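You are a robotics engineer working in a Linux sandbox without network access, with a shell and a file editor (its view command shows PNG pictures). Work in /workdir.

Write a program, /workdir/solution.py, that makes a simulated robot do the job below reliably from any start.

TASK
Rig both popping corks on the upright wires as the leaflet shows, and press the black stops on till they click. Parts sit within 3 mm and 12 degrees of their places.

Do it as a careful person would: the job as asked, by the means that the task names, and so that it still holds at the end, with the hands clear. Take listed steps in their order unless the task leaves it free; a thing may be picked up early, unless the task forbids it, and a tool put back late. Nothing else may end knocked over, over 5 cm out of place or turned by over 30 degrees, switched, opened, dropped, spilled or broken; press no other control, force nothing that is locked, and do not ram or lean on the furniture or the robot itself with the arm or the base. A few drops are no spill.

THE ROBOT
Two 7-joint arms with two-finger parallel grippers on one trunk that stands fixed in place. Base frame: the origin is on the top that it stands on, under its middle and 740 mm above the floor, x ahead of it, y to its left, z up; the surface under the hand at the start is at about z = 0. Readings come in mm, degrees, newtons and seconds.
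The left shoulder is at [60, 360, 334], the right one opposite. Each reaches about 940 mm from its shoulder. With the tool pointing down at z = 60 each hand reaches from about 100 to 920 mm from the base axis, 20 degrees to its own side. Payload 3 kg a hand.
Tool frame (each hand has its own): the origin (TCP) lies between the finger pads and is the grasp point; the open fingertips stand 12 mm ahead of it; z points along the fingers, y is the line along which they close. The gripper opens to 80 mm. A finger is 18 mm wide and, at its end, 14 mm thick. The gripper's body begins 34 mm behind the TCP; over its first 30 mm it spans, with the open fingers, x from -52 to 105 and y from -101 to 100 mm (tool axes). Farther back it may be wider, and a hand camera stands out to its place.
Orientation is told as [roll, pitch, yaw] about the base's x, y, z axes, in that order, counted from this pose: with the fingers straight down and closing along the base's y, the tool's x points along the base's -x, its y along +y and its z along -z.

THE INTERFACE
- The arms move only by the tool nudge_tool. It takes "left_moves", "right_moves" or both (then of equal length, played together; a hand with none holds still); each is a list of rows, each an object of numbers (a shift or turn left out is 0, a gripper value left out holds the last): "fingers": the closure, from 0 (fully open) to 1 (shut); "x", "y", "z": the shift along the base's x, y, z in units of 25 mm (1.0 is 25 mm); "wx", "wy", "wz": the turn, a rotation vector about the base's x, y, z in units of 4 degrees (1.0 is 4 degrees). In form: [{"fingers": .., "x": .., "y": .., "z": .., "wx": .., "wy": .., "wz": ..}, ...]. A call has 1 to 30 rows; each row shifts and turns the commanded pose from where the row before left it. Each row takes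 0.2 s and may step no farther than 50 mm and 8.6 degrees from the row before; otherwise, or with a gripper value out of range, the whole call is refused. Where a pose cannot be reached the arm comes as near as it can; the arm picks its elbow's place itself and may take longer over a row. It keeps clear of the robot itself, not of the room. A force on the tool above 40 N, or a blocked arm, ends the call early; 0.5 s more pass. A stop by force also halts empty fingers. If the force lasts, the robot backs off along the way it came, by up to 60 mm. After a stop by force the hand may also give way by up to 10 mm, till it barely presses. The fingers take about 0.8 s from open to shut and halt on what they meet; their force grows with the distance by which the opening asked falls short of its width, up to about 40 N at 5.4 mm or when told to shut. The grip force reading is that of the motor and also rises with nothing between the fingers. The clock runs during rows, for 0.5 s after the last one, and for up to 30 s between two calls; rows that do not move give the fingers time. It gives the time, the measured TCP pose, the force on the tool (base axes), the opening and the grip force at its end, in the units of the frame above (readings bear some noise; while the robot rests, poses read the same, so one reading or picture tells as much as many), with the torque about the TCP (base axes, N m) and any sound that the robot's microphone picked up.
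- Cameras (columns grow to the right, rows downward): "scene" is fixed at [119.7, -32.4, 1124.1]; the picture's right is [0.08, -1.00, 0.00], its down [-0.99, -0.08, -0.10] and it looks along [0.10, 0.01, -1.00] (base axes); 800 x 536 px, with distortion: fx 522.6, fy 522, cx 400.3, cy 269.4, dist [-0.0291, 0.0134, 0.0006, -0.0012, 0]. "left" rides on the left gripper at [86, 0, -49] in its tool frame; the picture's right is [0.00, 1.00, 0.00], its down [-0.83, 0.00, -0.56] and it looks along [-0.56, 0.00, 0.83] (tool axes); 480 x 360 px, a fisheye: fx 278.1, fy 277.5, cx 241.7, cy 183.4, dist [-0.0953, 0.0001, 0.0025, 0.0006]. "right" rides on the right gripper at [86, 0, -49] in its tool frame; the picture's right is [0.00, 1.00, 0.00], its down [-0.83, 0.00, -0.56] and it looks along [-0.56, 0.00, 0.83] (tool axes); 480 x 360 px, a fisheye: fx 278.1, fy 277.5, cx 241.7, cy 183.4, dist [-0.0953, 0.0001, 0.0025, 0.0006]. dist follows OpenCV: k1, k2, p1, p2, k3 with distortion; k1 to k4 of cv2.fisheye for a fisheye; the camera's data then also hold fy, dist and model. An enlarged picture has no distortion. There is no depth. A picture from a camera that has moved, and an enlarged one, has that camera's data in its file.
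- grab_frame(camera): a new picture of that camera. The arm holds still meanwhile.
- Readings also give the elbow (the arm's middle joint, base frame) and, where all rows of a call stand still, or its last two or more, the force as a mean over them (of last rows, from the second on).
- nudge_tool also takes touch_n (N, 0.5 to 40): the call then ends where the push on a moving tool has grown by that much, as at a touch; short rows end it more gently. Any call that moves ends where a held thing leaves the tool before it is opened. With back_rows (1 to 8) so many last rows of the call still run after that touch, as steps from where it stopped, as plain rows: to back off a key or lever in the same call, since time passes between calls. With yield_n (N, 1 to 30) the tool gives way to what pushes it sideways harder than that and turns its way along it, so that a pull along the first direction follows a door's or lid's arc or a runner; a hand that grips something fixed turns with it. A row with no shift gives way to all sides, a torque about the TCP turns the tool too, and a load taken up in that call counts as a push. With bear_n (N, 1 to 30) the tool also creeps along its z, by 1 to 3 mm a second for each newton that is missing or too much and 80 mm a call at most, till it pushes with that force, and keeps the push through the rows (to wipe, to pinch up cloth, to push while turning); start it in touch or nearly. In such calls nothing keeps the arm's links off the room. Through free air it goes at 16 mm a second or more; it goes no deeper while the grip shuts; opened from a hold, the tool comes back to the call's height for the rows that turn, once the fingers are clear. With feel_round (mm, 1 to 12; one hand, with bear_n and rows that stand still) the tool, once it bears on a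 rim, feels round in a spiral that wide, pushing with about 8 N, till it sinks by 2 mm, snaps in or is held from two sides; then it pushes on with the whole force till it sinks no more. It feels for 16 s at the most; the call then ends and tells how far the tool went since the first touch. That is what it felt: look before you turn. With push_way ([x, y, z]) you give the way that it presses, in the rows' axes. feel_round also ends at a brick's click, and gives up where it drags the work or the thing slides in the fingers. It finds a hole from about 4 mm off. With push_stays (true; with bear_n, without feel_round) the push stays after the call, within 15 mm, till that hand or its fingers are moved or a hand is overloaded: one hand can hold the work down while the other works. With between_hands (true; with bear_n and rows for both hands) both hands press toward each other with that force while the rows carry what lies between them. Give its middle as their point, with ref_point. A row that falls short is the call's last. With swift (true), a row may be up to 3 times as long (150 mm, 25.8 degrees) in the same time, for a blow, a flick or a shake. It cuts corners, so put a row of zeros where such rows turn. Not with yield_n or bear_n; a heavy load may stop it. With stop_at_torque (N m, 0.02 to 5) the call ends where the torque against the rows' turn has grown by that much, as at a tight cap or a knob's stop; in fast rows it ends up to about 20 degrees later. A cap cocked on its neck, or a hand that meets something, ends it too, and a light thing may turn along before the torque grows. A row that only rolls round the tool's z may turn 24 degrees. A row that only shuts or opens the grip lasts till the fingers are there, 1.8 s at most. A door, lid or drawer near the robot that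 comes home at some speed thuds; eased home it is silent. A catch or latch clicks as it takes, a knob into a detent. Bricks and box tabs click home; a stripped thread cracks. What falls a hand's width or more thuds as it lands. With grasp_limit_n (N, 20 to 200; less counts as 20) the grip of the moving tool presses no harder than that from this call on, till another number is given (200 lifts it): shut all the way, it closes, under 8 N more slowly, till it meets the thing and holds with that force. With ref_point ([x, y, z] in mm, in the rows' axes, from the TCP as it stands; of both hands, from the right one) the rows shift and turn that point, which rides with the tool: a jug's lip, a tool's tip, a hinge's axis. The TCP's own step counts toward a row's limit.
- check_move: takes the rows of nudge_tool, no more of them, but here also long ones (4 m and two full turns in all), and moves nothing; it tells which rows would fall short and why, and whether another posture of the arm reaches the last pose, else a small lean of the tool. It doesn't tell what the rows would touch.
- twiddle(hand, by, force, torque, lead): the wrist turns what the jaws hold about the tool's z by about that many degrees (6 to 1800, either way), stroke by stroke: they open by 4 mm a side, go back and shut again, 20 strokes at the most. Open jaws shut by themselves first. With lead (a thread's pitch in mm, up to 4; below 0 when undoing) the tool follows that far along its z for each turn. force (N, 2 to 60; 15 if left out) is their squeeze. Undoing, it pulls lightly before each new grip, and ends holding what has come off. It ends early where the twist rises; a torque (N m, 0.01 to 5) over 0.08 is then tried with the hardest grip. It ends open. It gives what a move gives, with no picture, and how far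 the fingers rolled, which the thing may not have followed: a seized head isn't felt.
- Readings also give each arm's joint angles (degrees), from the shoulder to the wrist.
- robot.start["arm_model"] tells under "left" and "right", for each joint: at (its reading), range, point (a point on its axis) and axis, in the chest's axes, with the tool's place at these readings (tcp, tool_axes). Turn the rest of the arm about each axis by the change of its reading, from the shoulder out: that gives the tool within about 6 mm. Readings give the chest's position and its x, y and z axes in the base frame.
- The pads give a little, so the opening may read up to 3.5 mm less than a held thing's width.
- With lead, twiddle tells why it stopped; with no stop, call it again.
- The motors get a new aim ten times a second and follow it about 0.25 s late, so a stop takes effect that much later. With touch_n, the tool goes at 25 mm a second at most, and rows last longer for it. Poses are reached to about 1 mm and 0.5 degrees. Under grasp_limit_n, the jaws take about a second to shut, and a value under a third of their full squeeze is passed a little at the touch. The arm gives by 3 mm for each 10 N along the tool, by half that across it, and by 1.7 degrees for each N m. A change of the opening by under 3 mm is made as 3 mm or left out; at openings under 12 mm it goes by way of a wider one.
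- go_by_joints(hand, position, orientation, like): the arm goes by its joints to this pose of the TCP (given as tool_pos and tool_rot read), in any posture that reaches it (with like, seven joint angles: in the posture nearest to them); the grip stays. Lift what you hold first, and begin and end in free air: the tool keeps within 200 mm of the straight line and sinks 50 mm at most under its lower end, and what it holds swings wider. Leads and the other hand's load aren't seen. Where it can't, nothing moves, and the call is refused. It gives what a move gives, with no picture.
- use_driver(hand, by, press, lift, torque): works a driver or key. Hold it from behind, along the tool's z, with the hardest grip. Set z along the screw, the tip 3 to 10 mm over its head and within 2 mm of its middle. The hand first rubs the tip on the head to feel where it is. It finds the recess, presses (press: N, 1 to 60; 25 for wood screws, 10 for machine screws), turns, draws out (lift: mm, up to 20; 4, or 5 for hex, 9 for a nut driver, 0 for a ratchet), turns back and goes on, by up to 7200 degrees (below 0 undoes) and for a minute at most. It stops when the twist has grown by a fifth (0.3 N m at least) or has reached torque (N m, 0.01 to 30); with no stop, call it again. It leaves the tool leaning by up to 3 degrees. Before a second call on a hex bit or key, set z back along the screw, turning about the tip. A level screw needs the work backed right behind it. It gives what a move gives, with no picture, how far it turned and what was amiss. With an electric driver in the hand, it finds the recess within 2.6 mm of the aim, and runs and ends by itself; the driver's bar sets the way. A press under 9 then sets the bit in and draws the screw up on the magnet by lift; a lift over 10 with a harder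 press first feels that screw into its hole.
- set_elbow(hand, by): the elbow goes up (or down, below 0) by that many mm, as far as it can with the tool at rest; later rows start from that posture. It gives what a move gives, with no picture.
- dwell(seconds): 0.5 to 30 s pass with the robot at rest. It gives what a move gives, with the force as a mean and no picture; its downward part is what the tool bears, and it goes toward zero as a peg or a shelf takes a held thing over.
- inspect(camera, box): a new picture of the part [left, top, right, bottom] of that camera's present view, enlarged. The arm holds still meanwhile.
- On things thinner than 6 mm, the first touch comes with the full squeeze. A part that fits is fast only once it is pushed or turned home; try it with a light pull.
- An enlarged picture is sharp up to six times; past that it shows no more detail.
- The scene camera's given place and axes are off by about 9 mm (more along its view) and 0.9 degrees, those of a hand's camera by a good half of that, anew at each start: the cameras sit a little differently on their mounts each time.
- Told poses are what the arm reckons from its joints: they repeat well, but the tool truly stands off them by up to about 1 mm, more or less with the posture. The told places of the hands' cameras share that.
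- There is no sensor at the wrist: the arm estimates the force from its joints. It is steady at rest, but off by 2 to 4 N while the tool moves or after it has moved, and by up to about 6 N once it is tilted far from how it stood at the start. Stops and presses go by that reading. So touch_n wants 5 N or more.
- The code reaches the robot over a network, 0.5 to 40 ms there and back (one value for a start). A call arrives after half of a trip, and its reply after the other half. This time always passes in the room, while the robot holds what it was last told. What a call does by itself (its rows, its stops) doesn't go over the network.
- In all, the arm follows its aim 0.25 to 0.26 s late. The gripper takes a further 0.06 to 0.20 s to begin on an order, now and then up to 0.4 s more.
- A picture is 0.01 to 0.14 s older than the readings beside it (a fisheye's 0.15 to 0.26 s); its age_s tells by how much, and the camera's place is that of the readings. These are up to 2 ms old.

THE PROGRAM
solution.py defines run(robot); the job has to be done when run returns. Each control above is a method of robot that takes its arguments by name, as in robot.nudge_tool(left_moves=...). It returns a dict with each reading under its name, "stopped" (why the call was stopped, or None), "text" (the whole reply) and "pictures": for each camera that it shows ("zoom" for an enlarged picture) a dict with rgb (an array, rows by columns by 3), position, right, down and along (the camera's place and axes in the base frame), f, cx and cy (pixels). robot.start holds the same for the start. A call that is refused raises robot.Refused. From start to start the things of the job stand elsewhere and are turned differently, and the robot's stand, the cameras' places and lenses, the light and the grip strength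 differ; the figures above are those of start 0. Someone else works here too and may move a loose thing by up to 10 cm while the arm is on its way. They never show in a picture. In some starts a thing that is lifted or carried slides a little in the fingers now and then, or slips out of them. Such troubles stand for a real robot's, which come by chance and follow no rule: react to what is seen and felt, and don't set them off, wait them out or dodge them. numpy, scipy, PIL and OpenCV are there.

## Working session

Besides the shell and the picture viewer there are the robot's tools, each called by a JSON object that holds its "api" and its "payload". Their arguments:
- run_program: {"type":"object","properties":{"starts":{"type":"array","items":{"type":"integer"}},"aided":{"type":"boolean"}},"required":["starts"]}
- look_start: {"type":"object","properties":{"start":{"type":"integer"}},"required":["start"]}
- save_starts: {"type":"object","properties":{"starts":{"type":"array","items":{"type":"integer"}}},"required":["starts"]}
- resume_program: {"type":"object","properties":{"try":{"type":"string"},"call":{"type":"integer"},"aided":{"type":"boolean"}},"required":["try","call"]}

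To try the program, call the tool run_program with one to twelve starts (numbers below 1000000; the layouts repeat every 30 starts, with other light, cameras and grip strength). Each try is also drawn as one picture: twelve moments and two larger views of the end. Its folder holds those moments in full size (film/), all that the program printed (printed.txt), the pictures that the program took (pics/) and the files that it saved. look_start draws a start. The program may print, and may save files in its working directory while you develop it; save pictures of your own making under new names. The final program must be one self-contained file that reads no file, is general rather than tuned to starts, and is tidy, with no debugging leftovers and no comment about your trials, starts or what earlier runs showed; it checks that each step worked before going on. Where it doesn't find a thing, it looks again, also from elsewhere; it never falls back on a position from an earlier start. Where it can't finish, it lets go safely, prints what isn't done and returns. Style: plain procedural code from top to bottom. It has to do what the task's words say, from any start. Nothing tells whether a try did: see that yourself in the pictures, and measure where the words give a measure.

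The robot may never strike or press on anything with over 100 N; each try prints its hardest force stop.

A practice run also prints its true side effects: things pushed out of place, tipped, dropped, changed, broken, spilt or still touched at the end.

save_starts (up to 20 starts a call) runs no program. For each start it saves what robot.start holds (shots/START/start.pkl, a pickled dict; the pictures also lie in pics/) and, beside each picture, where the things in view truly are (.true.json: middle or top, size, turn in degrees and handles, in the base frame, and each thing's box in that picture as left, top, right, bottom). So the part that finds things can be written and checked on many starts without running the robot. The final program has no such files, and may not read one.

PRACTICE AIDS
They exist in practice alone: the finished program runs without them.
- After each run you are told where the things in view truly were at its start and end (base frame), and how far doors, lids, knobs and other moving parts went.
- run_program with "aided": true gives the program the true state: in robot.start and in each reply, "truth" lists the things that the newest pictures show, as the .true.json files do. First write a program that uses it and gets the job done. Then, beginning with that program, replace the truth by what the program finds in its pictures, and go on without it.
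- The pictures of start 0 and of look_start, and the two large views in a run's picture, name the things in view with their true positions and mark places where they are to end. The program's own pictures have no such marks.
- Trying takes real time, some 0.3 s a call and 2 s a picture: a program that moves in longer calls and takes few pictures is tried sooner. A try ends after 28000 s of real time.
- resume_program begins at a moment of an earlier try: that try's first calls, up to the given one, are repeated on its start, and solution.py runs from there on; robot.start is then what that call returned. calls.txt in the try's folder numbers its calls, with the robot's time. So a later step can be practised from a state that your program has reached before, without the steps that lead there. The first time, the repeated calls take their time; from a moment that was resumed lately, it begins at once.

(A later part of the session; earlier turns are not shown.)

```bash
cd /workdir; cat src/f_setup.py
```

```text
# ---------------------------------------------------------------- getting about

def go(hand, poses, **options):
    if not move(hand, poses, **options):
        raise Setback(f"the {hand} arm was stopped on its way ({job['reply']['stopped']})")


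def settle(hand, pose, point=np.zeros(3)):
    """Go to the pose and trim it till this point, in tool axes, truly is where the pose would put it."""
    goal = pose[:3] + tool_axes(pose) @ point
    for _ in range(3):
        arrived = move(hand, [pose], step=10, touch_n=15)
        place, axes = measured(hand)
        miss = goal - place - axes @ point
        if not arrived or np.linalg.norm(miss) < .4:
            break
        pose = shifted(pose, miss)


def empty_hand(hand):
    return hand_balls(0, grip_width(hand))


def park(hand):
    """Take the hand out of the way, with the arm in the posture that it first had there."""
    arm, goal = job[hand], parking_pose(hand)
    if np.abs(arm['pose'] - goal).max() > 3:
        way = 'parts' in job and free_way(hand, state_of(hand), [goal], empty_hand(hand), all_solids())[0]
        way = way or route(arm['pose'], goal)
        go(hand, way if reachable(hand, way) else [raised(arm['pose'])])
    angles = state_of(hand)[1]
    if np.abs(arm.setdefault('rest', angles) - angles).max() > 12:
        go(hand, [np.r_[arm['pose'][:2], goal[2], arm['pose'][3:]]])
        job['reply'] = job['robot'].go_by_joints(
            hand=hand, position=goal[:3].tolist(), orientation=[0, goal[4], 0], like=arm['rest'].tolist())
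        arm['pose'] = goal
        adopt_measured(hand)


def park_both():
    for hand in SIDE:
        park(hand)


def travel(hand, goal):
    """Take the empty hand to the pose by a free way. Gives False, and stays, where there is none."""
    way, _ = free_way(hand, state_of(hand), [goal], empty_hand(hand), all_solids())
    if not way:
        return False
    park(OTHER[hand])
    if not reachable(hand, way):
        return False
    go(hand, way)
    return True


def vantages(point, distance, pitches):
    """Take one hand after the other to places with a clear view of the point, and give that hand each time."""
    def cost(way):
        hand, pitch, yaw = way
        return (abs(yaw) + 50 * pitches.index(pitch) - np.clip(SIDE[hand] * point[1], -300, 150) * .5
                - 30 * (np.abs(job[hand]['pose'] - parking_pose(hand)).max() > 3))

    for hand, pitch, yaw in sorted(itertools.product(SIDE, pitches, (0, 45, -45, 90, -90)), key=cost):
        pose = viewpoint(point, distance, yaw, pitch)
        eye = pose[:3] + tool_axes(pose) @ CAMERA_AT
        if not hidden(eye, point + 25 * unit(eye - point), 12) and travel(hand, pose):
            set_jaws(hand, 80)
            yield hand


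# ---------------------------------------------------------------- getting to know the cameras and the table

# Edges of a finger's pad, in tool axes and from its gripping face.
PAD_LINES = np.array([[(8.7, 9.4, -4), (8.7, 9.4, 8)], [(8.7, 1, -5.3), (8.7, 8, -5.3)], [(8, 8.2, -5.3), (-8, 8.2, -5.3)],
                      [(-8.7, 1, -5.3), (-8.7, 8, -5.3)], [(8.7, 2, 9.95), (8.7, 12, 9.95)]])
TABLE_TONES = np.array([-.19, -.12])


def with_mount(view, mount):
    return dict(view, camera=camera_of(view, mount))


def pad_edges(view, shift):
    lines = PAD_LINES + [0, view['width'] / 2, 0]
    lines = view['place'] + np.concatenate([lines, lines * [1, -1, 1]]) @ view['axes'].T
    return line_edges(with_mount(view, np.r_[shift, 0, 0, 0]), lines[:, 0], lines[:, 1], 10)


def dot_edges(view, stand):
    return joined([ring_edges(view, dot + 8 * CIRCLE, np.ones(len(CIRCLE))) for dot in placed(stand, DOTS_ON_STAND)])


def learn_camera_place(hand):
    """Find where the camera sits by the finger pads in its picture, at two openings."""
    views = []
    for width in (46, 20):
        set_jaws(hand, width)
        views.append(look(hand, measured(hand)[0], 20 + width / 2))
    set_jaws(hand, 80)
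    score, shift = fit(views, pad_edges, [(unit(CAMERA_AT) * back, [8, 8, 8]) for back in range(-16, 17, 2)], 55)[0]
    print('pads', hand, score, shift)
    job[hand]['mount'][:3] = refine(views, pad_edges, shift, np.full(3, 3.), np.zeros((2, 2)), 4)


def learn_camera_turn(hand):
    """Find how the camera is turned, and the stand's exact place, by the two dots seen from several sides."""
    middle, side, seen = placed(job['stand'], DOTS_ON_STAND).mean(0), SIDE[hand], []
    park(OTHER[hand])
    for aside, yaw, pitch in ((-100, 0, 26), (160, 0, 26), (0, -90, 34), (0, -90, 10)):
        go(hand, [viewpoint(middle + [0, side * aside, 0], 440, side * yaw, pitch)])
        view = look(hand, middle, 80)
        score, stand = fit([view], dot_edges, [(job['stand'], [20, 20, 3])], 25 * scale_at(view, middle))[0]
        print('dots', hand, score, stand)
        if score > .5:
            seen.append((view, project(view, placed(stand, DOTS_ON_STAND))))

    def misses(numbers):
        mount, dots = np.r_[job[hand]['mount'][:3], numbers[:3]], placed(numbers[3:], DOTS_ON_STAND)
        return np.r_[np.ravel([(project(with_mount(view, mount), dots) - pixels) * 400 / view['f'] for view, pixels in seen]),
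                     numbers[:3] * .4]

    if len(seen) < 2:
        raise Setback(f"the {hand} camera didn't make out the stand")
    numbers = least_squares(misses, np.r_[0, 0, 0, job['stand']]).x
    print('turn', hand, numbers, misses(numbers).std())
    job[hand]['mount'][3:], job['stand'] = numbers[:3], numbers[3:]


def learn_cast(hand, views):
    """Set the camera's colours by the table, the coolest large thing that it sees."""
    views = [view for view in views if view['hand'] == hand]
    tones = np.concatenate([view['tones'][::8, ::8, :2].reshape(-1, 2) for view in views])
    cast = np.r_[np.median(tones[tones.sum(1) < np.median(tones.sum(1))], axis=0) - TABLE_TONES, 0]
    job[hand]['cast'] += cast
    for view in views:
        view['tones'] -= cast


def survey(wider):
    """Pictures of the table from above, tile by tile; the wider survey looks from between the first one's places."""
    views = []
    for hand in SIDE:
        park_both()
        for row, y in enumerate(range(450 + 90 * wider, -1, -180)):
            for x in range(160 - 90 * wider, 611, 180)[::(-1) ** row]:
                tile = np.array([x, SIDE[hand] * y, 0.])
                pose = viewpoint(tile, 480, 0, 34 + (340 - x) / 9)
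                if reachable(hand, [pose]):
                    go(hand, [pose], width=80)
                    views.append(look(hand, tile, 140))
    return views


def find_stand(views):
    """The stand's [x, y, yaw], by its orange and its green dot."""
    orange, green = ([on_level(view, pixel, STAND_TOP) for view in views
                      for pixel in spots(view, colour, 8 * scale_at(view, on_level(view, middle_of(view), STAND_TOP)))]
                     for colour in ('orange', 'green'))
    pairs = sorted(itertools.product(orange, green), key=lambda pair: abs(np.linalg.norm(pair[0] - pair[1]) - 100))
    for left, right in pairs[:12]:
        middle, yaw = (left + right) / 2, bearing(left - right) - 90
        pose = viewpoint(middle, 440, 0, 26)
        if abs(np.linalg.norm(left - right) - 100) < 15 and reachable('right', [pose]):
            go('right', [pose])
            view = look('right', middle, 80)
            guesses = [(np.r_[(middle - turned(yaw) @ DOTS_ON_STAND.mean(0))[:2], yaw + turn], [20, 20, 3]) for turn in range(-9, 10, 3)]
            score, stand = fit([view], dot_edges, guesses, 20 * scale_at(view, middle))[0]
            print('stand?', score, stand)
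            if score > .8:
                return stand
    raise Setback("the stand wasn't found")


def note_survey(views):
    for view in views:
        view['camera'] = camera_of(view)
    note_furniture(views)
    note_parts([part for view in views for part in parts_in(dict(view))])


def learn_scene(wider):
    park_both()
    for hand in SIDE:
        learn_camera_place(hand)
    views = survey(wider)
    for hand in SIDE:
        learn_cast(hand, views)
    job['stand'] = find_stand(views)
    for hand in ('right', 'left'):
        learn_camera_turn(hand)
    job['wires'] = [{'foot': foot, 'parts': [], 'clicked': False} for foot in placed(job['stand'], WIRES_ON_STAND)]
    note_survey(views)


def set_up():
    """Learn the cameras and what is on the table, and where that fails, try again from other places."""
    for wider in (False, True, False):
        try:
            return learn_scene(wider)
        except (Setback, job['robot'].Refused) as trouble:
            print(f'Looking around: {trouble}.')
    raise Impasse("the things on the table couldn't be made out")
```

```bash
cd /workdir; cat src/a_core.py; tail -25 runs/022_start14/calls.txt | cut -c1-260
```

```text
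"""Rig both popping corks on the upright wires, in the order that the leaflet shows.

Lengths are in mm and angles in degrees, in the base frame. A tool pose is [x, y, z, yaw, pitch]:
the jaws always close along a level line. A part's pose is its middle and its axis (foot to top).
"""
import itertools

import cv2
import numpy as np
from scipy.optimize import least_squares
from scipy.spatial.transform import Rotation

SIDE = {'left': 1, 'right': -1}
OTHER = {'left': 'right', 'right': 'left'}
UP = np.array([0., 0., 1.])
FINGERS_DOWN = np.diag([-1., 1., -1.])
CIRCLE = np.array([[np.cos(a), np.sin(a), 0.] for a in np.radians(range(0, 360, 10))])

# The hand camera as told, in tool axes: its place, and its right, down and along as columns.
CAMERA_AT = np.array([86., 0., -49.])
CAMERA_AXES = np.array([[0, 1, 0], [-.8273, 0, -.5618], [-.5618, 0, .8273]]).T

job = {}  # all that is known about the robot and the table during one run


class Setback(Exception):
    """A step didn't go as planned, and may be tried anew."""


class Impasse(Exception):
    """The job can't go on."""


# ---------------------------------------------------------------- geometry

def unit(v):
    return v / np.linalg.norm(v, axis=-1, keepdims=True)


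def heading(yaw):
    """The level unit vector at this angle from the base's x."""
    return np.array([np.cos(np.radians(yaw)), np.sin(np.radians(yaw)), 0.])


def bearing(v):
    return np.degrees(np.arctan2(v[1], v[0]))


def turned(yaw, pitch=0.):
    """The matrix that pitches about y and then yaws about z."""
    c, s, cp, sp = np.cos(np.radians(yaw)), np.sin(np.radians(yaw)), np.cos(np.radians(pitch)), np.sin(np.radians(pitch))
    return np.array([[c * cp, -s, c * sp], [s * cp, c, s * sp], [-sp, 0., cp]])


def axes_along(axis):
    """Some set of axes whose third is this one."""
    side = unit(np.cross(axis, [.3, .5, .8]))
    return np.column_stack([side, np.cross(axis, side), axis])


def tool_axes(pose):
    return turned(pose[3], pose[4]) @ FINGERS_DOWN


def shifted(pose, by):
    return np.r_[pose[:3] + by, pose[3:]]


def between(start, end, step, turn):
    """Evenly spaced poses that lead from start to end, the end included."""
    change = end - start
    count = int(np.ceil(max(np.linalg.norm(change[:3]) / step, np.linalg.norm(change[3:]) / turn, 1)))
    return [start + change * k / count for k in range(1, count + 1)]


def along_path(start, poses, step, turn):
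    return [p for a, b in zip([start, *poses], poses) for p in between(a, b, step, turn)]


# ---------------------------------------------------------------- moving

def measured(hand):
    """The tool's place and axes by the last readings."""
    reply = job['reply']
    axes = Rotation.from_euler('xyz', reply[hand + '_tool_rot'], degrees=True).as_matrix() @ FINGERS_DOWN
    return np.array(reply[hand + '_tool_pos'], float), axes


def grip_width(hand):
    return job['reply'][hand + '_grip_width']


def adopt_measured(hand):
    """Take the measured pose as the commanded one, as the robot does after a stop."""
    arm = job[hand]
    place, axes = measured(hand)
    yaw = bearing(axes[:, 1]) - 90
    yaw += 360 * round((arm['pose'][3] - yaw) / 360)
    pitch = np.degrees(np.arctan2(axes[2, 0], -axes[2, 2]))
    arm['pose'], arm['axes'] = np.r_[place, yaw, pitch], axes


def rows_for(hand, poses):
    rows, place, axes = [], job[hand]['pose'][:3], job[hand]['axes']
    for pose in poses:
        turn = Rotation.from_matrix(tool_axes(pose) @ axes.T).as_rotvec(degrees=True)
        rows.append(dict(zip(('x', 'y', 'z', 'wx', 'wy', 'wz'), np.r_[(pose[:3] - place) / 25, turn / 4].tolist())))
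        place, axes = pose[:3], tool_axes(pose)
    return rows


def move(hand, poses, step=20, width=None, **options):
    """Go through the poses, with a rest at each so as to cut no corner. Gives False where the robot stopped.

    High over the table the hand goes fast, and lower down by this step a row.
    """
    arm, steps = job[hand], []
    for pose in along_path(arm['pose'], np.repeat(poses, 2, axis=0), 40, 8) + [poses[-1]]:
        steps += between(steps[-1] if steps else arm['pose'], pose, step, 5) if pose[2] < 280 else [pose]
    for first in range(0, len(steps), 30):
        rows = rows_for(hand, steps[first:first + 30])
        if width is not None:
            rows[0]['fingers'] = 1 - width / 80
        job['reply'] = job['robot'].nudge_tool(**{hand + '_moves': rows}, **options)
        arm['pose'] = steps[first + len(rows) - 1]
        arm['axes'] = tool_axes(arm['pose'])
        place, axes = measured(hand)
        short = np.linalg.norm(place - arm['pose'][:3]) > 12 or np.abs(axes - arm['axes']).max() > .1
        if job['reply']['stopped'] or short:
            adopt_measured(hand)
            return False
    return True


def set_jaws(hand, width):
    job['reply'] = job['robot'].nudge_tool(**{hand + '_moves': [{'fingers': 1 - width / 80}]})


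# ---------------------------------------------------------------- pictures

def camera_of(view, mount=None):
    """Place and axes of the view's camera. A mount shifts the told camera and turns it about the TCP."""
    mount = job[view['hand']]['mount'] if mount is None else mount
    axes = view['axes'] @ Rotation.from_rotvec(mount[3:], degrees=True).as_matrix()
    return view['place'] + axes @ (CAMERA_AT + mount[:3]), axes @ CAMERA_AXES


def project(view, points):
    eye, axes = view['camera']
    seen = (points - eye) @ axes
    return seen[..., :2] / np.maximum(seen[..., 2:], 1.) * view['f'] + view['centre']


def rays_of(view, pixels):
    axes = view['camera'][1]
    return (np.asarray(pixels) - view['centre']) / view['f'] @ axes[:, :2].T + axes[:, 2]


def on_level(view, pixels, z):
    """Where the rays of these pixels meet the level z."""
    eye, rays = view['camera'][0], rays_of(view, pixels)
    return eye + rays * (z - eye[2]) / rays[..., 2:]


def tones_of(rgb, cast):
    """The logarithms of red over green, of green over blue and of the brightness, less the camera's cast."""
    return cv2.transform(np.log(np.float32(8) + rgb), np.array([[1, -1, 0], [0, 1, -1], [.3, .4, .3]])) - np.float32(cast)


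def look(hand, point, radius):
    """An enlarged picture of what lies within the radius of the point."""
    place, axes = measured(hand)
    eye, camera = camera_of({'hand': hand, 'place': place, 'axes': axes})
    seen = (point - eye) @ camera
    half = max(radius * np.linalg.norm(seen) / seen[2] ** 2, .14)
    ends = seen[:2] / seen[2] + [[-half, 0], [half, 0]]
    lens = job[hand]['lens']
    (left, row), (right, _) = cv2.fisheye.distortPoints(
        ends[None], np.array([[lens['f'], 0, lens['cx']], [0, lens['fy'], lens['cy']], [0, 0, 1]]), np.array(lens['dist']))[0]
    height, width = lens['rgb'].shape[:2]
    left, row = np.clip(left, 0, width - 40), np.clip(row, 10, height - 10)
    box = [int(left), int(row) - 10, int(np.clip(right, left + 40, width)), int(row) + 10]
    picture = job['robot'].inspect(camera=hand, box=box)['pictures']['zoom']
    axes = np.column_stack([picture['right'], picture['down'], picture['along']]) @ CAMERA_AXES.T
    view = {'hand': hand, 'axes': axes, 'place': picture['position'] - axes @ CAMERA_AT + job[hand]['camera_shift'],
            'tones': tones_of(picture['rgb'], job[hand]['cast']), 'width': grip_width(hand),
            'f': picture['f'], 'centre': np.array([picture['cx'], picture['cy']])}
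    view['camera'] = camera_of(view)
    return view


def viewpoint(point, distance, yaw, pitch):
    """The tool pose whose camera looks straight at the point from this distance."""
    pose = np.array([0., 0., 0., yaw, pitch])
    return shifted(pose, point - tool_axes(pose) @ (CAMERA_AT + distance * CAMERA_AXES[:, 2]))


def begin(robot):
    job.clear()
    job.update(robot=robot, reply=robot.start, tried=[], grasp=None, wires=[],
               chest=np.array(robot.start['chest position'], float))
    for hand in SIDE:
        place, axes = measured(hand)
        lens = robot.start['pictures'][hand]
        job[hand] = {'pose': np.zeros(5), 'mount': np.zeros(6), 'cast': np.zeros(3), 'lens': lens,
                     'wire_offset': np.zeros(3),
                     'camera_shift': place + axes @ CAMERA_AT - lens['position'],
                     'model': {name: np.array(value) for name, value in robot.start['arm_model'][hand].items()}}
        adopt_measured(hand)
282 218.1 s nudge_tool
283 218.2 s inspect
284 218.2 s check_move
285 219.7 s nudge_tool
286 219.7 s inspect
287 220.4 s check_move
288 221.8 s nudge_tool
289 221.8 s inspect
290 223.4 s nudge_tool
291 223.4 s inspect
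292 225.8 s nudge_tool
293 225.8 s inspect
294 229.2 s nudge_tool
295 229.2 s inspect
296 230.9 s nudge_tool
297 231.0 s inspect
298 231.0 s check_move
299 235.2 s nudge_tool
300 239.6 s nudge_tool
301 239.6 s inspect
302 242.0 s nudge_tool
303 242.0 s inspect
304 244.9 s nudge_tool
305 245.0 s check_move
306 249.7 s nudge_tool
```

```bash
cd /workdir; cat src/e_plan.py
```

```text
# ---------------------------------------------------------------- planning moves

TRAVEL_HEIGHTS, LOOSE_TOP, HOVER, OVER_TIP = (110, 170, 250, 330), 76, 60, 18
GRASP_PITCHES = (-25, -12, 0, 7, 14, 21, 30, 40, 55, 70)
FOREARM_MARGIN = 12
JOINT_MARGINS = np.array([6, 6, 6, 3, 6, 6, 6])

# Balls that cover the hand with a margin, as x, y, z in tool axes and radius: its body, what sticks out
# of that, its flange, and the camera on its stalk. The camera's line of sight to the fingers has its own.
HAND_BALLS = ([(0, y, z, 26) for y in range(-84, 85, 21) for z in (-54, -73, -92)]
              + [(x, y, z, 12) for x in (-30, -43) for y in (-10, 10) for z in (-54, -67, -80)]
              + [(x, y, -129, 29) for x in (-12, 12) for y in (-67, 67)]
              + [(0, 0, -95, 36)] + [(0, 0, z, 51) for z in range(-135, -256, -24)]
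              + [(93, 0, -73, 24), (72, 0, -83, 13), (57, 0, -89, 13), (42, 0, -95, 13)])
SIGHT_BALLS = [(78, 0, -44, 6), (63, 0, -35, 6), (48, 0, -26, 6), (34, 0, -18, 5)]


def hand_balls(narrow, wide, held=None):
    """The balls of the hand, of its fingers anywhere between two openings, and of what they hold."""
    fingers = [(x, y, z, 4) for x in (-5, 5) for y in np.linspace(narrow / 2 + 4, wide / 2 + 10.5, 4) for z in (4, -4)]
    fingers += [(0, wide / 2 + 9, -14, 11), (0, wide / 2 + 16, -27, 11)]
    balls = [HAND_BALLS, fingers, np.array(fingers) * [1, -1, 1, 1]]
    if held:
        inside = surface(held, KINDS[held['kind']]['profile'] * [.9, 1] - [0, 3.5])[:, ::6].reshape(-1, 3)
        balls.append(np.column_stack([inside, np.full(len(inside), 1.)]))
    return np.concatenate(balls)


def clearance(poses, balls, solids):
    points = np.array([pose[:3] + balls[:, :3] @ tool_axes(pose).T for pose in poses])
    return (gaps(points, solids) - balls[:, 3]).min()


def links(hand, angles):
    """A point on each joint's axis, these axes, and the tool's place and axes at the joint angles."""
    model = job[hand]['model']
    turns = Rotation.from_rotvec(model['axis'] * (angles - model['at'])[:, None], degrees=True).as_matrix()
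    spin, offset, points, axes = np.eye(3), job['chest'], [], []
    for point, axis, turn in zip(model['point'], model['axis'], turns):
        points.append(spin @ point + offset)
        axes.append(spin @ axis)
        spin = spin @ turn
        offset = points[-1] - spin @ point
    return np.array(points), np.array(axes), spin @ model['tcp'] + offset, spin @ model['tool_axes'].T


def forearm_balls(hand, points, axes):
    """The balls of the forearm, whose last motor sticks out toward the other arm, and of the wrist."""
    line, inward = np.linspace(points[3], points[5], 7), -SIDE[hand] * axes[5]
    wrist = points[5] + (points[6] - points[5] - axes[6] * (axes[6] @ (points[6] - points[5]))) / 2
    middles = np.r_[line, line[4:] + 45 * inward, line[5:] + 80 * inward, [wrist]]
    return np.column_stack([middles, [85, 80, 75, 70, 62, 60, 62, 64, 62, 64, 60, 62, 64]])


def resting_arm(hand):
    points, _, place, axes = links(hand, job[hand]['rest'])
    return [rod(points[0], points[3], 90), rod(points[3], points[5], 90), rod(place - 320 * axes[:, 2], place, 120)]


def follow(hand, state, poses, balls, solids, slack=0):
    """The state, a pose and joint angles, after the way through the poses; None if that way isn't free.

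    The arm is taken to move its joints as little as it can, as the robot does. The slack is how much
    of its margin the forearm may use up.
    """
    angles, solids, forearm = state[1], solids + resting_arm(OTHER[hand]), []
    if clearance(along_path(state[0], poses, 12, 3), balls, solids) < 0:
        return None
    low, high = job[hand]['model']['range'].T
    low, high = np.minimum(low + JOINT_MARGINS, angles - 1), np.maximum(high - JOINT_MARGINS, angles + 1)
    for pose in along_path(state[0], poses, 25, 5):
        for most in (25, 2):
            points, axes, place, frame = links(hand, angles)
            error = np.r_[(pose[:3] - place) / 1000, np.cross(frame.T, tool_axes(pose).T).sum(0) / 2]
            jacobian = np.r_[np.cross(axes, place - points).T / 1000, axes.T]
            change = np.degrees(jacobian.T @ np.linalg.solve(jacobian @ jacobian.T + 1e-5 * np.eye(6), error))
            angles = angles + change
            if np.abs(change).max() > most or (angles < low).any() or (angles > high).any():
                return None
        forearm.append(forearm_balls(hand, points, axes))
    forearm = np.concatenate(forearm)
    return (poses[-1], angles) if (gaps(forearm[:, :3], solids) > forearm[:, 3] - slack).all() else None


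def state_of(hand):
    return job[hand]['pose'], np.array(job['reply'][hand + '_joint angles'])


def reachable(hand, poses):
    """Whether the robot's own check, which knows its body, lets the hand go through the poses."""
    steps = along_path(job[hand]['pose'], poses, 300, 40)[:30]
    return 'would fall short' not in job['robot'].check_move(**{hand + '_moves': rows_for(hand, steps)})['text']


def raised(pose, height=TRAVEL_HEIGHTS[-1]):
    return np.r_[pose[:2], max(pose[2], height), pose[3:]]


def route(start, goal, height=TRAVEL_HEIGHTS[-1]):
    return [raised(start, height), raised(goal, height), goal]


def free_way(hand, state, poses, balls, solids):
    """The lowest free way to the first of the poses and on through the others, and the state after it.

    It goes up, across and down, and crosses over the height of any loose part. Both are None if there is none.
    """
    if clearance(along_path(poses[0], poses, 12, 3), balls, solids) >= 0:
        for height in TRAVEL_HEIGHTS:
            way = route(state[0], poses[0], height) + poses[1:]
            if clearance(between(*way[:2], 25, 5), balls, solids + [solid([0, 0, 0], [2000, 2000, LOOSE_TOP])]) > 12:
                after = follow(hand, state, way, balls, solids)
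                if after:
                    return way, after
    return None, None


def backed(pose, by):
    return shifted(pose, -by * tool_axes(pose)[:, 2])


def in_tool(pose, part):
    """The part in tool axes, once the jaws have centred it and turned it square to them."""
    axes = tool_axes(pose)
    middle, axis = (part['middle'] - pose[:3]) @ axes, part['axis'] @ axes
    square = np.array([0, 1, 0] if abs(axis[1]) > .7 else [1, 0, 1])
    return dict(part, middle=middle * [1, 0, 1], axis=unit(axis * square))


def carried(place, axes, held):
    return dict(held, middle=place + axes @ held['middle'], axis=axes @ held['axis'])


def fingertip_drop(pitch):
    """How far under the TCP the fingertips reach, with a little to spare."""
    return 1 + 12.3 * np.cos(np.radians(pitch)) + 9 * abs(np.sin(np.radians(pitch)))


def grip_point(part, closing):
    """Where jaws that close along this line are to meet the part."""
    return part['middle'] + KINDS[part['kind']]['grip'] * part['axis'] * (abs(part['axis'] @ closing) < .7)


def grasp_pose(part, yaw, pitch, slide):
    """Where to hold the part, with the fingers clear of the ground and the hand's body clear of the part."""
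    pose = np.r_[grip_point(part, heading(yaw + 90)) + slide * heading(yaw), yaw, pitch]
    pose = backed(pose, max(0, -28 - surface(in_tool(pose, part), KINDS[part['kind']]['profile'])[..., 2].min()))
    pose[2] = max(pose[2], support_under(part['middle']) + fingertip_drop(pitch))
    return pose


def grasps(part, crosswise):
    """Ways to take the part, the likeliest first. Crosswise, a lying part is taken by its ends."""
    kind, solids, found = KINDS[part['kind']], all_solids(part), []
    width = 2 * (kind['half'] if crosswise else kind['radius'])
    if upright(part):
        turns = itertools.product(range(-180, 180, 5), [0])
    else:
        turns = itertools.product(bearing(part['axis']) + np.array([0, 180]) + 90 * crosswise, (0, -6, 6, -12, 12))
    for (yaw, skew), pitch, slide, gap in itertools.product(turns, GRASP_PITCHES, (0, -2, 2, -4.5, 4.5), (5 + width / 20, 3)):
        pose, opening = grasp_pose(part, yaw + skew, pitch, slide), min(width + 2 * gap + abs(skew) / 3, 80)
        room = clearance([pose], np.r_[hand_balls(width, opening), SIGHT_BALLS], solids)
        if room < .5:
            continue
        held = in_tool(pose, part)
        x, _, z = grip_point(held, [0, 1, 0])
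        off_pads = max(abs(x) - 4, z - 8, 0)
        askew = abs(np.cross(held['axis'], unit(CAMERA_AT))[1])  # a camera that looks along the hole sees it best
        cost = (12 * askew + 3 * off_pads ** 2 + max(pitch - 30, 0) / 3.5 + abs(slide) / 2 + abs(skew)
                + 8 * max(4.5 - room, 0) + 12 * (gap == 3) + 15 * crosswise)
        for hand, wound in itertools.product(SIDE, (pose + [0, 0, 0, turn, 0] for turn in (-360, 0, 360))):
            if abs(wound[3]) < 270:
                strain = abs(wound[3] + SIDE[hand] * 20) * .03 - np.clip(SIDE[hand] * pose[1], -300, 150) * .04
                failures = sum(np.abs(wound - earlier).max() < 22 for earlier in job['tried'])
                found += [{'hand': hand, 'pose': wound, 'slide': slide, 'width': width, 'opening': opening, 'held': held,
                           'out': out, 'cost': cost + strain + 20 * failures + 6 * (out is UP)}
                          for out in (-tool_axes(pose)[:, 2], UP)[:1 + (pitch != 0)]]
    return sorted(found, key=lambda grasp: grasp['cost'])


def parking_pose(hand):
    return np.array([400., SIDE[hand] * 450, 400, 0, 25])


def over(grasp, height=HOVER):
    return shifted(grasp['pose'], height * grasp['out'])


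def balls_of(grasp, holding):
    return hand_balls(grasp['width'], grasp['opening'], grasp['held'] if holding else None)


def way_to_pick(part, grasp, slack):
    """The way from the parking place down to the part, and the state once it is lifted; None if there is none."""
    hand, solids, balls = grasp['hand'], all_solids(part), balls_of(grasp, False)
    if clearance(between(grasp['pose'], over(grasp), 12, 3), balls_of(grasp, True), solids) >= 0:
        way, state = free_way(hand, (parking_pose(hand), job[hand]['rest']), [over(grasp)], balls, solids)
        if way and follow(hand, state, [grasp['pose']], balls, solids, slack):
            return way + [grasp['pose']], state
    return None, None


def upright_pitch(held):
    """The tool's pitch at which the held part stands upright."""
    return np.degrees(np.arctan2(held['axis'][0], -held['axis'][2]))


def holding_pose(held, yaw, foot):
    """The tool's pose at which the held part stands upright with its foot at this point."""
    pose = np.array([0, 0, 0, yaw, upright_pitch(held)])
    return shifted(pose, foot + KINDS[held['kind']]['half'] * UP - tool_axes(pose) @ held['middle'])


def threading_depth(kind):
    """How far the part is led down the wire: the stop to its seat, the others till the tip is past the fingers."""
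    return STOP_DEPTH if kind == 'black stop' else KINDS[kind]['half'] + KINDS[kind]['grip'] + 12


def ways_to_thread(grasp, state, wire):
    """Ways to put the held part on the wire: the part as held, top end first, and the poses.

    The third and the fourth pose are to either side of the wire, where the camera sees it past the fingers.
    """
    hand, held, tip, solids = grasp['hand'], grasp['held'], wire['foot'] + WIRE_TOP * UP, all_solids(wire)
    ends = [held, dict(held, axis=-held['axis'])][:1 + KINDS[held['kind']]['either_way']]
    ways = [(end, yaw) for end in ends for yaw in range(-240, 241, 15) if abs(upright_pitch(end)) < 100]
    for end, yaw in sorted(ways, key=lambda way: abs(way[1] + SIDE[hand] * 20) + abs(upright_pitch(way[0]) - 60) * 3):
        above, down = (holding_pose(end, yaw, tip + UP * z) for z in (OVER_TIP, -threading_depth(end['kind'])))
        aside = (26 + grasp['width']) * tool_axes(above)[:, 1]
        sights = [shifted(backed(above, abs(above[4]) / 2.5), side * aside) for side in (1, -1)]
        if clearance([down], balls_of(grasp, False), solids) > 2:
            way, after = free_way(hand, state, sights + [above], balls_of(grasp, True), all_solids())
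            if way and follow(hand, after, [down, raised(down)], balls_of(grasp, False), solids):
                yield end, way + [down, raised(down)]


def ways_to_take(part, wire, detours=True):
    """Grasps, each with the way to it, the likeliest first.

    A direct grasp has two ways on to the wire, so that one is to spare. With any other, the part may have
    to make a detour: it is put elsewhere and taken anew.
    """
    plain, failures = grasps(part, False), []
    choices = [(grasp['cost'], True, 4, grasp) for grasp in plain if detours or grasp['cost'] < 20]
    if detours:
        choices += [(grasp['cost'] + 35, False, 4, grasp) for grasp in plain + ([] if upright(part) else grasps(part, True))]
        choices += [(cost + 25, direct, FOREARM_MARGIN, grasp) for cost, direct, _, grasp in choices]
    for _, direct, slack, grasp in sorted(choices, key=lambda choice: choice[0]):
        pitch = upright_pitch(grasp['held'])
        sort = grasp['hand'], round(pitch)
        if direct and (failures.count(sort) >= 3 or abs(pitch) > 95 and not KINDS[part['kind']]['either_way']):
            continue
        way, state = way_to_pick(part, grasp, slack)
        if state and (not direct or len(list(itertools.islice(ways_to_thread(grasp, state, wire), 2))) == 2):
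            yield grasp, way
        elif state:
            failures.append(sort)


def ways_to_set_down(grasp, wire):
    """Ways to put the held part on a free spot of the table, first those from where it can go straight to the wire.

    The last way leads back to where it was taken.
    """
    hand, held, pitch, solids = grasp['hand'], grasp['held'], grasp['pose'][4], all_solids()
    lowest = surface(carried(0, tool_axes([0, 0, 0, 0, pitch]), held), KINDS[held['kind']]['profile'])[..., 2].min()
    height, spare = max(.5 - lowest, fingertip_drop(pitch)), []
    free = [np.array([x, y, 5.]) for x in range(160, 600, 40) for y in range(-480, 481, 40)]
    free = [spot for spot in free if gaps(spot, solids[1:]) > 35 + KINDS[held['kind']]['half']]
    free.sort(key=lambda spot: np.linalg.norm(spot - wire['foot'] - [-40, 0, 0]))
    for spot, yaw in itertools.product(free[:60:4], (0, 45, -45, 90, -90, 135, -135, 180, -180)):
        pose = np.r_[spot[:2], height, yaw, pitch]
        way, _ = free_way(hand, state_of(hand), [shifted(pose, 20 * UP), pose], balls_of(grasp, True), solids)
        if way and next(ways_to_take(carried(pose[:3], tool_axes(pose), held), wire, detours=False), None):
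            yield way
        elif way:
            spare.append(way)
    yield from spare
    yield route(job[hand]['pose'], over(grasp)) + [grasp['pose']]
```

```bash
cd /workdir; cat src/g_act.py; cat src/z_dev.py
```

```text
# ---------------------------------------------------------------- picking a part up

def forget(part):
    job['parts'] = [other for other in job['parts'] if other is not part]


def confirmed(view, part):
    """Whether the close view bears out an earlier find, or can't tell."""
    if depth_in(view, part['middle']) < 60 or hidden(view['camera'][0], part['middle'], 3):
        return True
    return resting_part(view, part['kind'], part['middle'], 4, 20)['score'] > LEAST_MATCH


def glance_at(part):
    """Look anew at the part and around it. Gives the part as it is now, or None if it isn't there."""
    forget(part)
    kinds = look_alikes(KINDS[part['kind']]['colour'])
    for hand in itertools.islice(vantages(part['middle'], 420, (4, 18, 58, 34)), 2):
        note_parts(job['parts'] + [other for other in parts_in(look(hand, part['middle'], 140)) if apart(other, part)])
        view = look(hand, part['middle'], 50)
        seen = max((resting_part(view, kind, part['middle'], 15, 15, part) for kind in kinds), key=score_of)
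        print('glance', hand, part, seen)
        if seen['score'] > LEAST_MATCH:
            seen['checked'] = True
            job['parts'] = [seen] + [other for other in job['parts'] if apart(other, seen) and confirmed(view, other)]
            return seen
    return None


def loose_part(kind, wire):
    """The loose part of this kind that lies handiest for the wire, freshly seen."""
    aside = wire['foot'] - placed(job['stand'], [0, 0, 0])
    for wider in (None, False, True):
        if wider is not None:
            note_survey(survey(wider))
        for _ in range(6):
            known = sorted((part for part in job['parts'] if part['kind'] == kind), key=score_of, reverse=True)
            known = known or [part for part in job['parts']
                              if KINDS[part['kind']]['colour'] == KINDS[kind]['colour'] and 'checked' not in part]
            if not known:
                break
            part = max(known[:still_loose(kind)], key=lambda part: part['middle'] @ aside)
            part = part if part.pop('just_seen', False) else glance_at(part)
            if part and part['kind'] == kind:
                return part
    raise Impasse(f"no loose {kind} was found")


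def hover(part, grasp, way):
    """Take the open hand over the part, and fit the grasp to what it sees there. Gives the part as seen."""
    hand, pose, kind = grasp['hand'], grasp['pose'], KINDS[part['kind']]
    go(hand, way[:-1], width=grasp['opening'])
    seen = resting_part(look(hand, part['middle'], 22 + kind['half']), part['kind'], part['middle'], 8, 15, part)
    print('hover', seen)
    if seen['score'] < .4:
        raise Setback("it is no longer in its place")
    if kind['either_way'] and seen['axis'] @ part['axis'] < 0:
        seen['axis'] = -seen['axis']
    forget(part)
    job['parts'].append(seen)
    seen['checked'] = True
    turn = 0 if upright(seen) else (bearing(seen['axis']) - bearing(part['axis']) + 180) % 360 - 180
    for yaw in (pose[3] + turn, pose[3]):
        grasp['pose'] = grasp_pose(seen, yaw, pose[4], grasp['slide'])
        balls = balls_of(grasp, False) - [0, 0, 0, 1.5]
        if (abs(yaw - pose[3] - turn) < 6 and seen['axis'] @ part['axis'] > .9
                and follow(hand, state_of(hand), [over(grasp, 25), grasp['pose']], balls, all_solids(seen), FOREARM_MARGIN + 1.5)):
            return seen
    seen['just_seen'] = True
    raise Setback("from close by, the grasp doesn't fit")


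def pick(part, wire):
    """Take the part and lift it, if it can be so that it can go straight to the wire."""
    park_both()
    for grasp, way in ways_to_take(part, wire):
        if reachable(grasp['hand'], way):
            break
    else:
        raise Setback("there is no way to take it")
    print('grasp', grasp, way[1][2])
    hand = grasp['hand']
    job['tried'].append(grasp['pose'])
    part = hover(part, grasp, way)
    settle(hand, over(grasp, 25))
    move(hand, [shifted(job[hand]['pose'], -25 * grasp['out'])], step=5, touch_n=8)
    place = measured(hand)[0]
    print('approach', place - grasp['pose'][:3], job['reply']['stopped'])
    if np.linalg.norm(place - grasp['pose'][:3]) < 3.5:
        set_jaws(hand, 0)
        print('grip', grip_width(hand), job['reply'][hand + '_force'])
    if abs(grip_width(hand) + 1 - grasp['width']) > 3.5:
        set_jaws(hand, grasp['opening'])
        go(hand, [over(grasp)])
        raise Setback("it didn't come between the fingers")
    forget(part)
    job['grasp'] = dict(grasp, held=in_tool(np.r_[place, grasp['pose'][3:]], part))
    carry([over(grasp)])


def holds():
    """Whether the part that was picked is still in the fingers."""
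    return job['grasp'] is not None and grip_width(job['grasp']['hand']) > job['grasp']['width'] / 2


def carry(poses):
    arrived = move(job['grasp']['hand'], poses)
    if not holds():
        raise Setback('it slipped out of the fingers')
    if not arrived:
        raise Setback(f"the arm was stopped on its way ({job['reply']['stopped']})")


def see_held():
    """Note how the part sits in the fingers now: as before, unless the picture clearly shows that it slid."""
    def part_of(numbers):
        return dict(held, middle=np.array([numbers[0], 0, numbers[1]]), axis=turned(0, numbers[2])[:, 2])

    def model(view, numbers):
        return held_edges(view, carried(view['place'], view['axes'], part_of(numbers)))

    hand, held = job['grasp']['hand'], job['grasp']['held']
    if abs(held['axis'][1]) > .7:
        return held
    view = look(hand, carried(*measured(hand), held)['middle'], KINDS[held['kind']]['half'] + 16)
    before = np.r_[held['middle'][::2], np.degrees(np.arctan2(*held['axis'][::2]))]
    scale, down = scale_at(view, view['place']), -view['axes'][2, ::2]
    still = fit([view], model, [(before, [.3, .3, .8])], 1.5 * scale)[0]
    guesses = [(before + [*slid * down, turn], [1, 1, 6]) for slid in (0, 4, 8, 12) for turn in range(-45, 46, 15)]
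    slid = fit([view], model, guesses, 7 * scale, tries=5)[0]
    score, numbers = slid if slid[0] > still[0] + .3 else still
    print('held', before, 'still', still, 'slid', slid, 'SLID' * bool(slid[0] > still[0] + .3))
    if score > .45:
        job['grasp']['held'] = part_of(numbers)
    return job['grasp']['held']


def let_go(way):
    """Open the fingers a little and take them away through these poses."""
    grasp, job['grasp'] = job['grasp'], None
    set_jaws(grasp['hand'], grasp['opening'])
    print('let go', job['reply'].get('heard'))
    go(grasp['hand'], way)


def set_down(wire):
    """Put the held part on a free spot of the table."""
    hand, held = job['grasp']['hand'], see_held()
    way = next((way for way in ways_to_set_down(job['grasp'], wire) if reachable(hand, way)), None)
    if way is None:
        raise Impasse(f"no place was found to put the {held['kind']} down")
    print('set down', way[-1], way[1][2])
    carry(way[:-1])
    move(hand, way[-1:], step=5, touch_n=6)
    job['parts'].append(carried(*measured(hand), held))
    let_go([shifted(way[-2], HOVER * UP)])


# ---------------------------------------------------------------- threading

FUNNEL_RADIUS = 3.4


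def wire_edges(view, tip):
    sides = tip + WIRE_RADIUS * unit(np.cross(tip - view['camera'][0], UP)) * [[1], [-1]]
    return line_edges(view, sides - 2 * UP, sides - 16 * UP, 15)


def sight_wire(wire, sights):
    """Where the wire's tip is for the holding hand, by pictures from the two poses as far as they are clear."""
    hand, views = job['grasp']['hand'], []
    tip = wire['foot'] + WIRE_TOP * UP + job[hand]['wire_offset']
    for pose in sights:
        carry([pose])
        views.append(look(hand, tip - 6 * UP, 22))
    score, seen = fit(views, wire_edges, [(tip, [3, 3, .01])], 4 * scale_at(views[0], tip))[0]
    print('wire', score, seen - wire['foot'], job[hand]['wire_offset'])
    change = (seen - tip) * np.clip((score - .5) / .25, 0, 1)
    job[hand]['wire_offset'] += change / 2
    return tip + change


def next_aim(misses):
    """Where to aim, from the tip as seen. Each miss is an aim and the place where the part's foot came to rest.

    The nearer the tip is to the middle of the funnel in that foot, the deeper the part sinks.
    """
    aims = np.array([[x, y, 0] for x in range(-20, 21) for y in range(-20, 21)]) / 4
    levels = [aims[:, 2]] + [foot[2] + np.maximum(FUNNEL_RADIUS - np.hypot(*(aims - foot).T[:2]), 0) for _, foot in misses]
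    tried = sum(np.linalg.norm(aims - aim, axis=1) < 1.5 for aim, _ in misses)
    return aims[((aims ** 2).sum(1) / 6 + 2 * len(levels) * np.var(levels, axis=0) + 8 * tried).argmin()]


def foot_of(held):
    return held['middle'] - KINDS[held['kind']]['half'] * held['axis']


def lower(hand, wire, by, force):
    """Lower the hand till it meets the force, and note whether a stop clicks home on the wire."""
    move(hand, [shifted(job[hand]['pose'], -by * UP)], step=3, touch_n=force)
    print('lower', job['grasp'] and foot_of(carried(*measured(hand), job['grasp']['held'])) - wire['foot'], bool(job['reply']['stopped']), job['reply'][hand + '_force'], job['reply'].get('heard'))
    wire['clicked'] |= any(sound in str(job['reply'].get('heard')) for sound in ('snap', 'click'))


def press(hand, wire, forces):
    """Press on with one force after the other, till the stop clicks."""
    for force in forces:
        if not wire['clicked']:
            lower(hand, wire, 3 + force / 2.5, force)


def press_from_above(wire):
    """Press a stop that sits on the wire with the tips of the shut fingers."""
    knob = wire['foot'] + UP * (WIRE_TOP - STOP_DEPTH + 2 * KINDS['black stop']['half'])
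    for hand, yaw in itertools.product(SIDE, (0, 90, -90)):
        if travel(hand, np.r_[knob + 60 * UP, yaw, 0]):
            set_jaws(hand, 0)
            settle(hand, np.r_[knob + 24 * UP, yaw, 0])
            lower(hand, wire, 16, 8)
            press(hand, wire, (16, 24, 32))
            go(hand, [raised(job[hand]['pose'])])
            break
    if not wire['clicked']:
        raise Setback("it didn't click")


def thread(wire):
    """Put the held part on the wire and let go of it."""
    grasp = job['grasp']
    hand = grasp['hand']
    see_held()
    for planned, way in ways_to_thread(grasp, state_of(hand), wire):
        if reachable(hand, way):
            break
    else:
        raise Setback("it has to be taken anew to reach the wire")
    grasp['held'], yaw = planned, way[-1][3]
    print('way', yaw, upright_pitch(planned), way[0][2])
    carry(way[:3])
    tip, misses = sight_wire(wire, way[2:4]), []
    for _ in range(9):
        held, aim = see_held(), tip + next_aim(misses)
        if held['axis'] @ planned['axis'] < .95:
            raise Setback("it has turned in the fingers")
        carry([holding_pose(held, yaw, aim + OVER_TIP * UP)])
        settle(hand, holding_pose(held, yaw, aim + 5 * UP), foot_of(held))
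        lower(hand, wire, 5 + threading_depth(held['kind']), 11)
        foot = foot_of(carried(*measured(hand), held))
        if foot[2] < WIRE_TOP - 5 or wire['clicked']:
            break
        misses.append((aim - tip, foot - tip))
        carry([shifted(job[hand]['pose'], OVER_TIP * UP)])
    else:
        raise Setback("it didn't go onto the wire")
    if held['kind'] == 'black stop':
        press(hand, wire, (16, 22))
    let_go([raised(job[hand]['pose'])])


def sits_on(wire, kind):
    """Whether a part of this kind is seen in its place as the next on the wire."""
    due = on_wire(wire, kind)
    for hand in itertools.islice(vantages(due['middle'], 360, (0, -10, 14)), 3):
        view = look(hand, due['middle'], 50)
        seen = best_part(view, lambda middle: dict(due, middle=middle), [(due['middle'], [1, 1, 4])], 6)
        print('sits', kind, seen['score'], seen['middle'] - due['middle'])
        if seen['score'] > LEAST_MATCH:
            return True
    return False


# ---------------------------------------------------------------- the job

def rig(wire, kind):
    """Bring a part of the kind onto the wire, beginning anew after each setback."""
    lifted = troubled = False
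    for tries_left in range(16, -1, -1):
        try:
            if holds():
                set_down(wire)
                lifted = False
            job['grasp'] = None
            if troubled:
                park_both()
            if lifted and sits_on(wire, kind):
                if kind == 'black stop' and not wire['clicked']:
                    press_from_above(wire)
                wire['parts'].append(on_wire(wire, kind))
                return
            lifted = troubled = False
            if tries_left:
                pick(loose_part(kind, wire), wire)
                lifted = True
                thread(wire)
        except (Setback, job['robot'].Refused) as trouble:
            print(f'The {kind}: {trouble}.')
            troubled = True
    raise Impasse(f"the {kind} couldn't be put on its wire")


def wind_up():
    """Put down what is still held, take the hands clear, and tell what isn't done."""
    try:
        if holds():
            set_down(job['wires'][0])
        park_both()
    except (Setback, Impasse, job['robot'].Refused) as trouble:
        print(f"The hands couldn't be taken clear: {trouble}.")
    for number, (dot, kinds) in enumerate(zip(('orange', 'green'), zip(*STEPS))):
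        done = len(job['wires'][number]['parts']) if job['wires'] else 0
        print(f'The wire by the {dot} dot', f"still lacks: {', '.join(kinds[done:])}." if kinds[done:] else 'is rigged.')


def run(robot):
    begin(robot)
    try:
        set_up()
        print(job['stand'], job['leaflet'], job['boards'], *job['parts'], sep='\n')
        for step in STEPS:
            for wire, kind in zip(job['wires'], step):
                print('=====', kind)
                rig(wire, kind)
    except Impasse as trouble:
        print(f'Giving up: {trouble}.')
    wind_up()


import pickle, time, builtins, sys, os, traceback, copy
np.set_printoptions(suppress=True, precision=2, linewidth=200)
LOG = open('log.txt', 'w'); T0 = time.time(); COUNT = [0]
def short(a):
    if isinstance(a, float): return '%.2f' % a
    if isinstance(a, dict): return '{' + ' '.join(short(v) for k, v in a.items()) + '}'
    if isinstance(a, (tuple, list)): return '(' + ' '.join(map(short, a)) + ')'
    return str(a)
def print(*a, **k): builtins.print('[%d v%d]' % (time.time() - T0, COUNT[0] - 1), *map(short, a), file=LOG, flush=True, **k)
_look = look
os.makedirs('views', exist_ok=True)
def look(hand, point, radius):
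    v = _look(hand, point, radius)
    d = {k: x for k, x in v.items() if k != 'tones'}
    d.update(point=point, radius=radius, by=sys._getframe(1).f_code.co_name, cast=job[hand]['cast'].copy(), mount=job[hand]['mount'].copy(), rgb=LAST['rgb'], truth=LAST.get('truth'),
             job=copy.deepcopy({k: x for k, x in job.items() if k not in ('robot', 'reply')}), angles={h: job['reply'][h + '_joint angles'] for h in SIDE})
    for h in SIDE: d['job'][h]['lens']['rgb'] = np.zeros((360, 480, 0))
    pickle.dump(d, open('views/%03d.pkl' % COUNT[0], 'wb')); COUNT[0] += 1
    return v
LAST = {}
_tones_of = tones_of
def tones_of(rgb, cast):
    LAST['rgb'] = rgb; return _tones_of(rgb, cast)
_run = run
class Spy:
    def __init__(self, robot): self.r = robot
    def __getattr__(self, name):
        f = getattr(self.r, name)
        if name == 'check_move':
            def c(**k):
                r = f(**k)
                if 'would fall short' in r['text'] and sys._getframe(2).f_code.co_name != 'survey': print('REFUSED', sys._getframe(2).f_code.co_name, len(list(k.values())[0]), r['text'][:230].replace('\n', ' '))
                return r
            return c
        if name == 'nudge_tool':
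            def n(**k):
                r = f(**k)
                if r['stopped'] and 'as much as was asked' not in r['stopped']: print('STOPPED', sys._getframe(2).f_code.co_name, sys._getframe(3).f_code.co_name, r['stopped'][:110], r['left_tool_pos' if 'left_moves' in k else 'right_tool_pos'])
                return r
            return n
        if name != 'inspect': return f
        def g(**k):
            r = f(**k); LAST['truth'] = r.get('truth'); return r
        return g
def run(robot):
    try: _run(Spy(robot))
    except Exception: print(traceback.format_exc())
    print('END', job['reply']['clock'])
```

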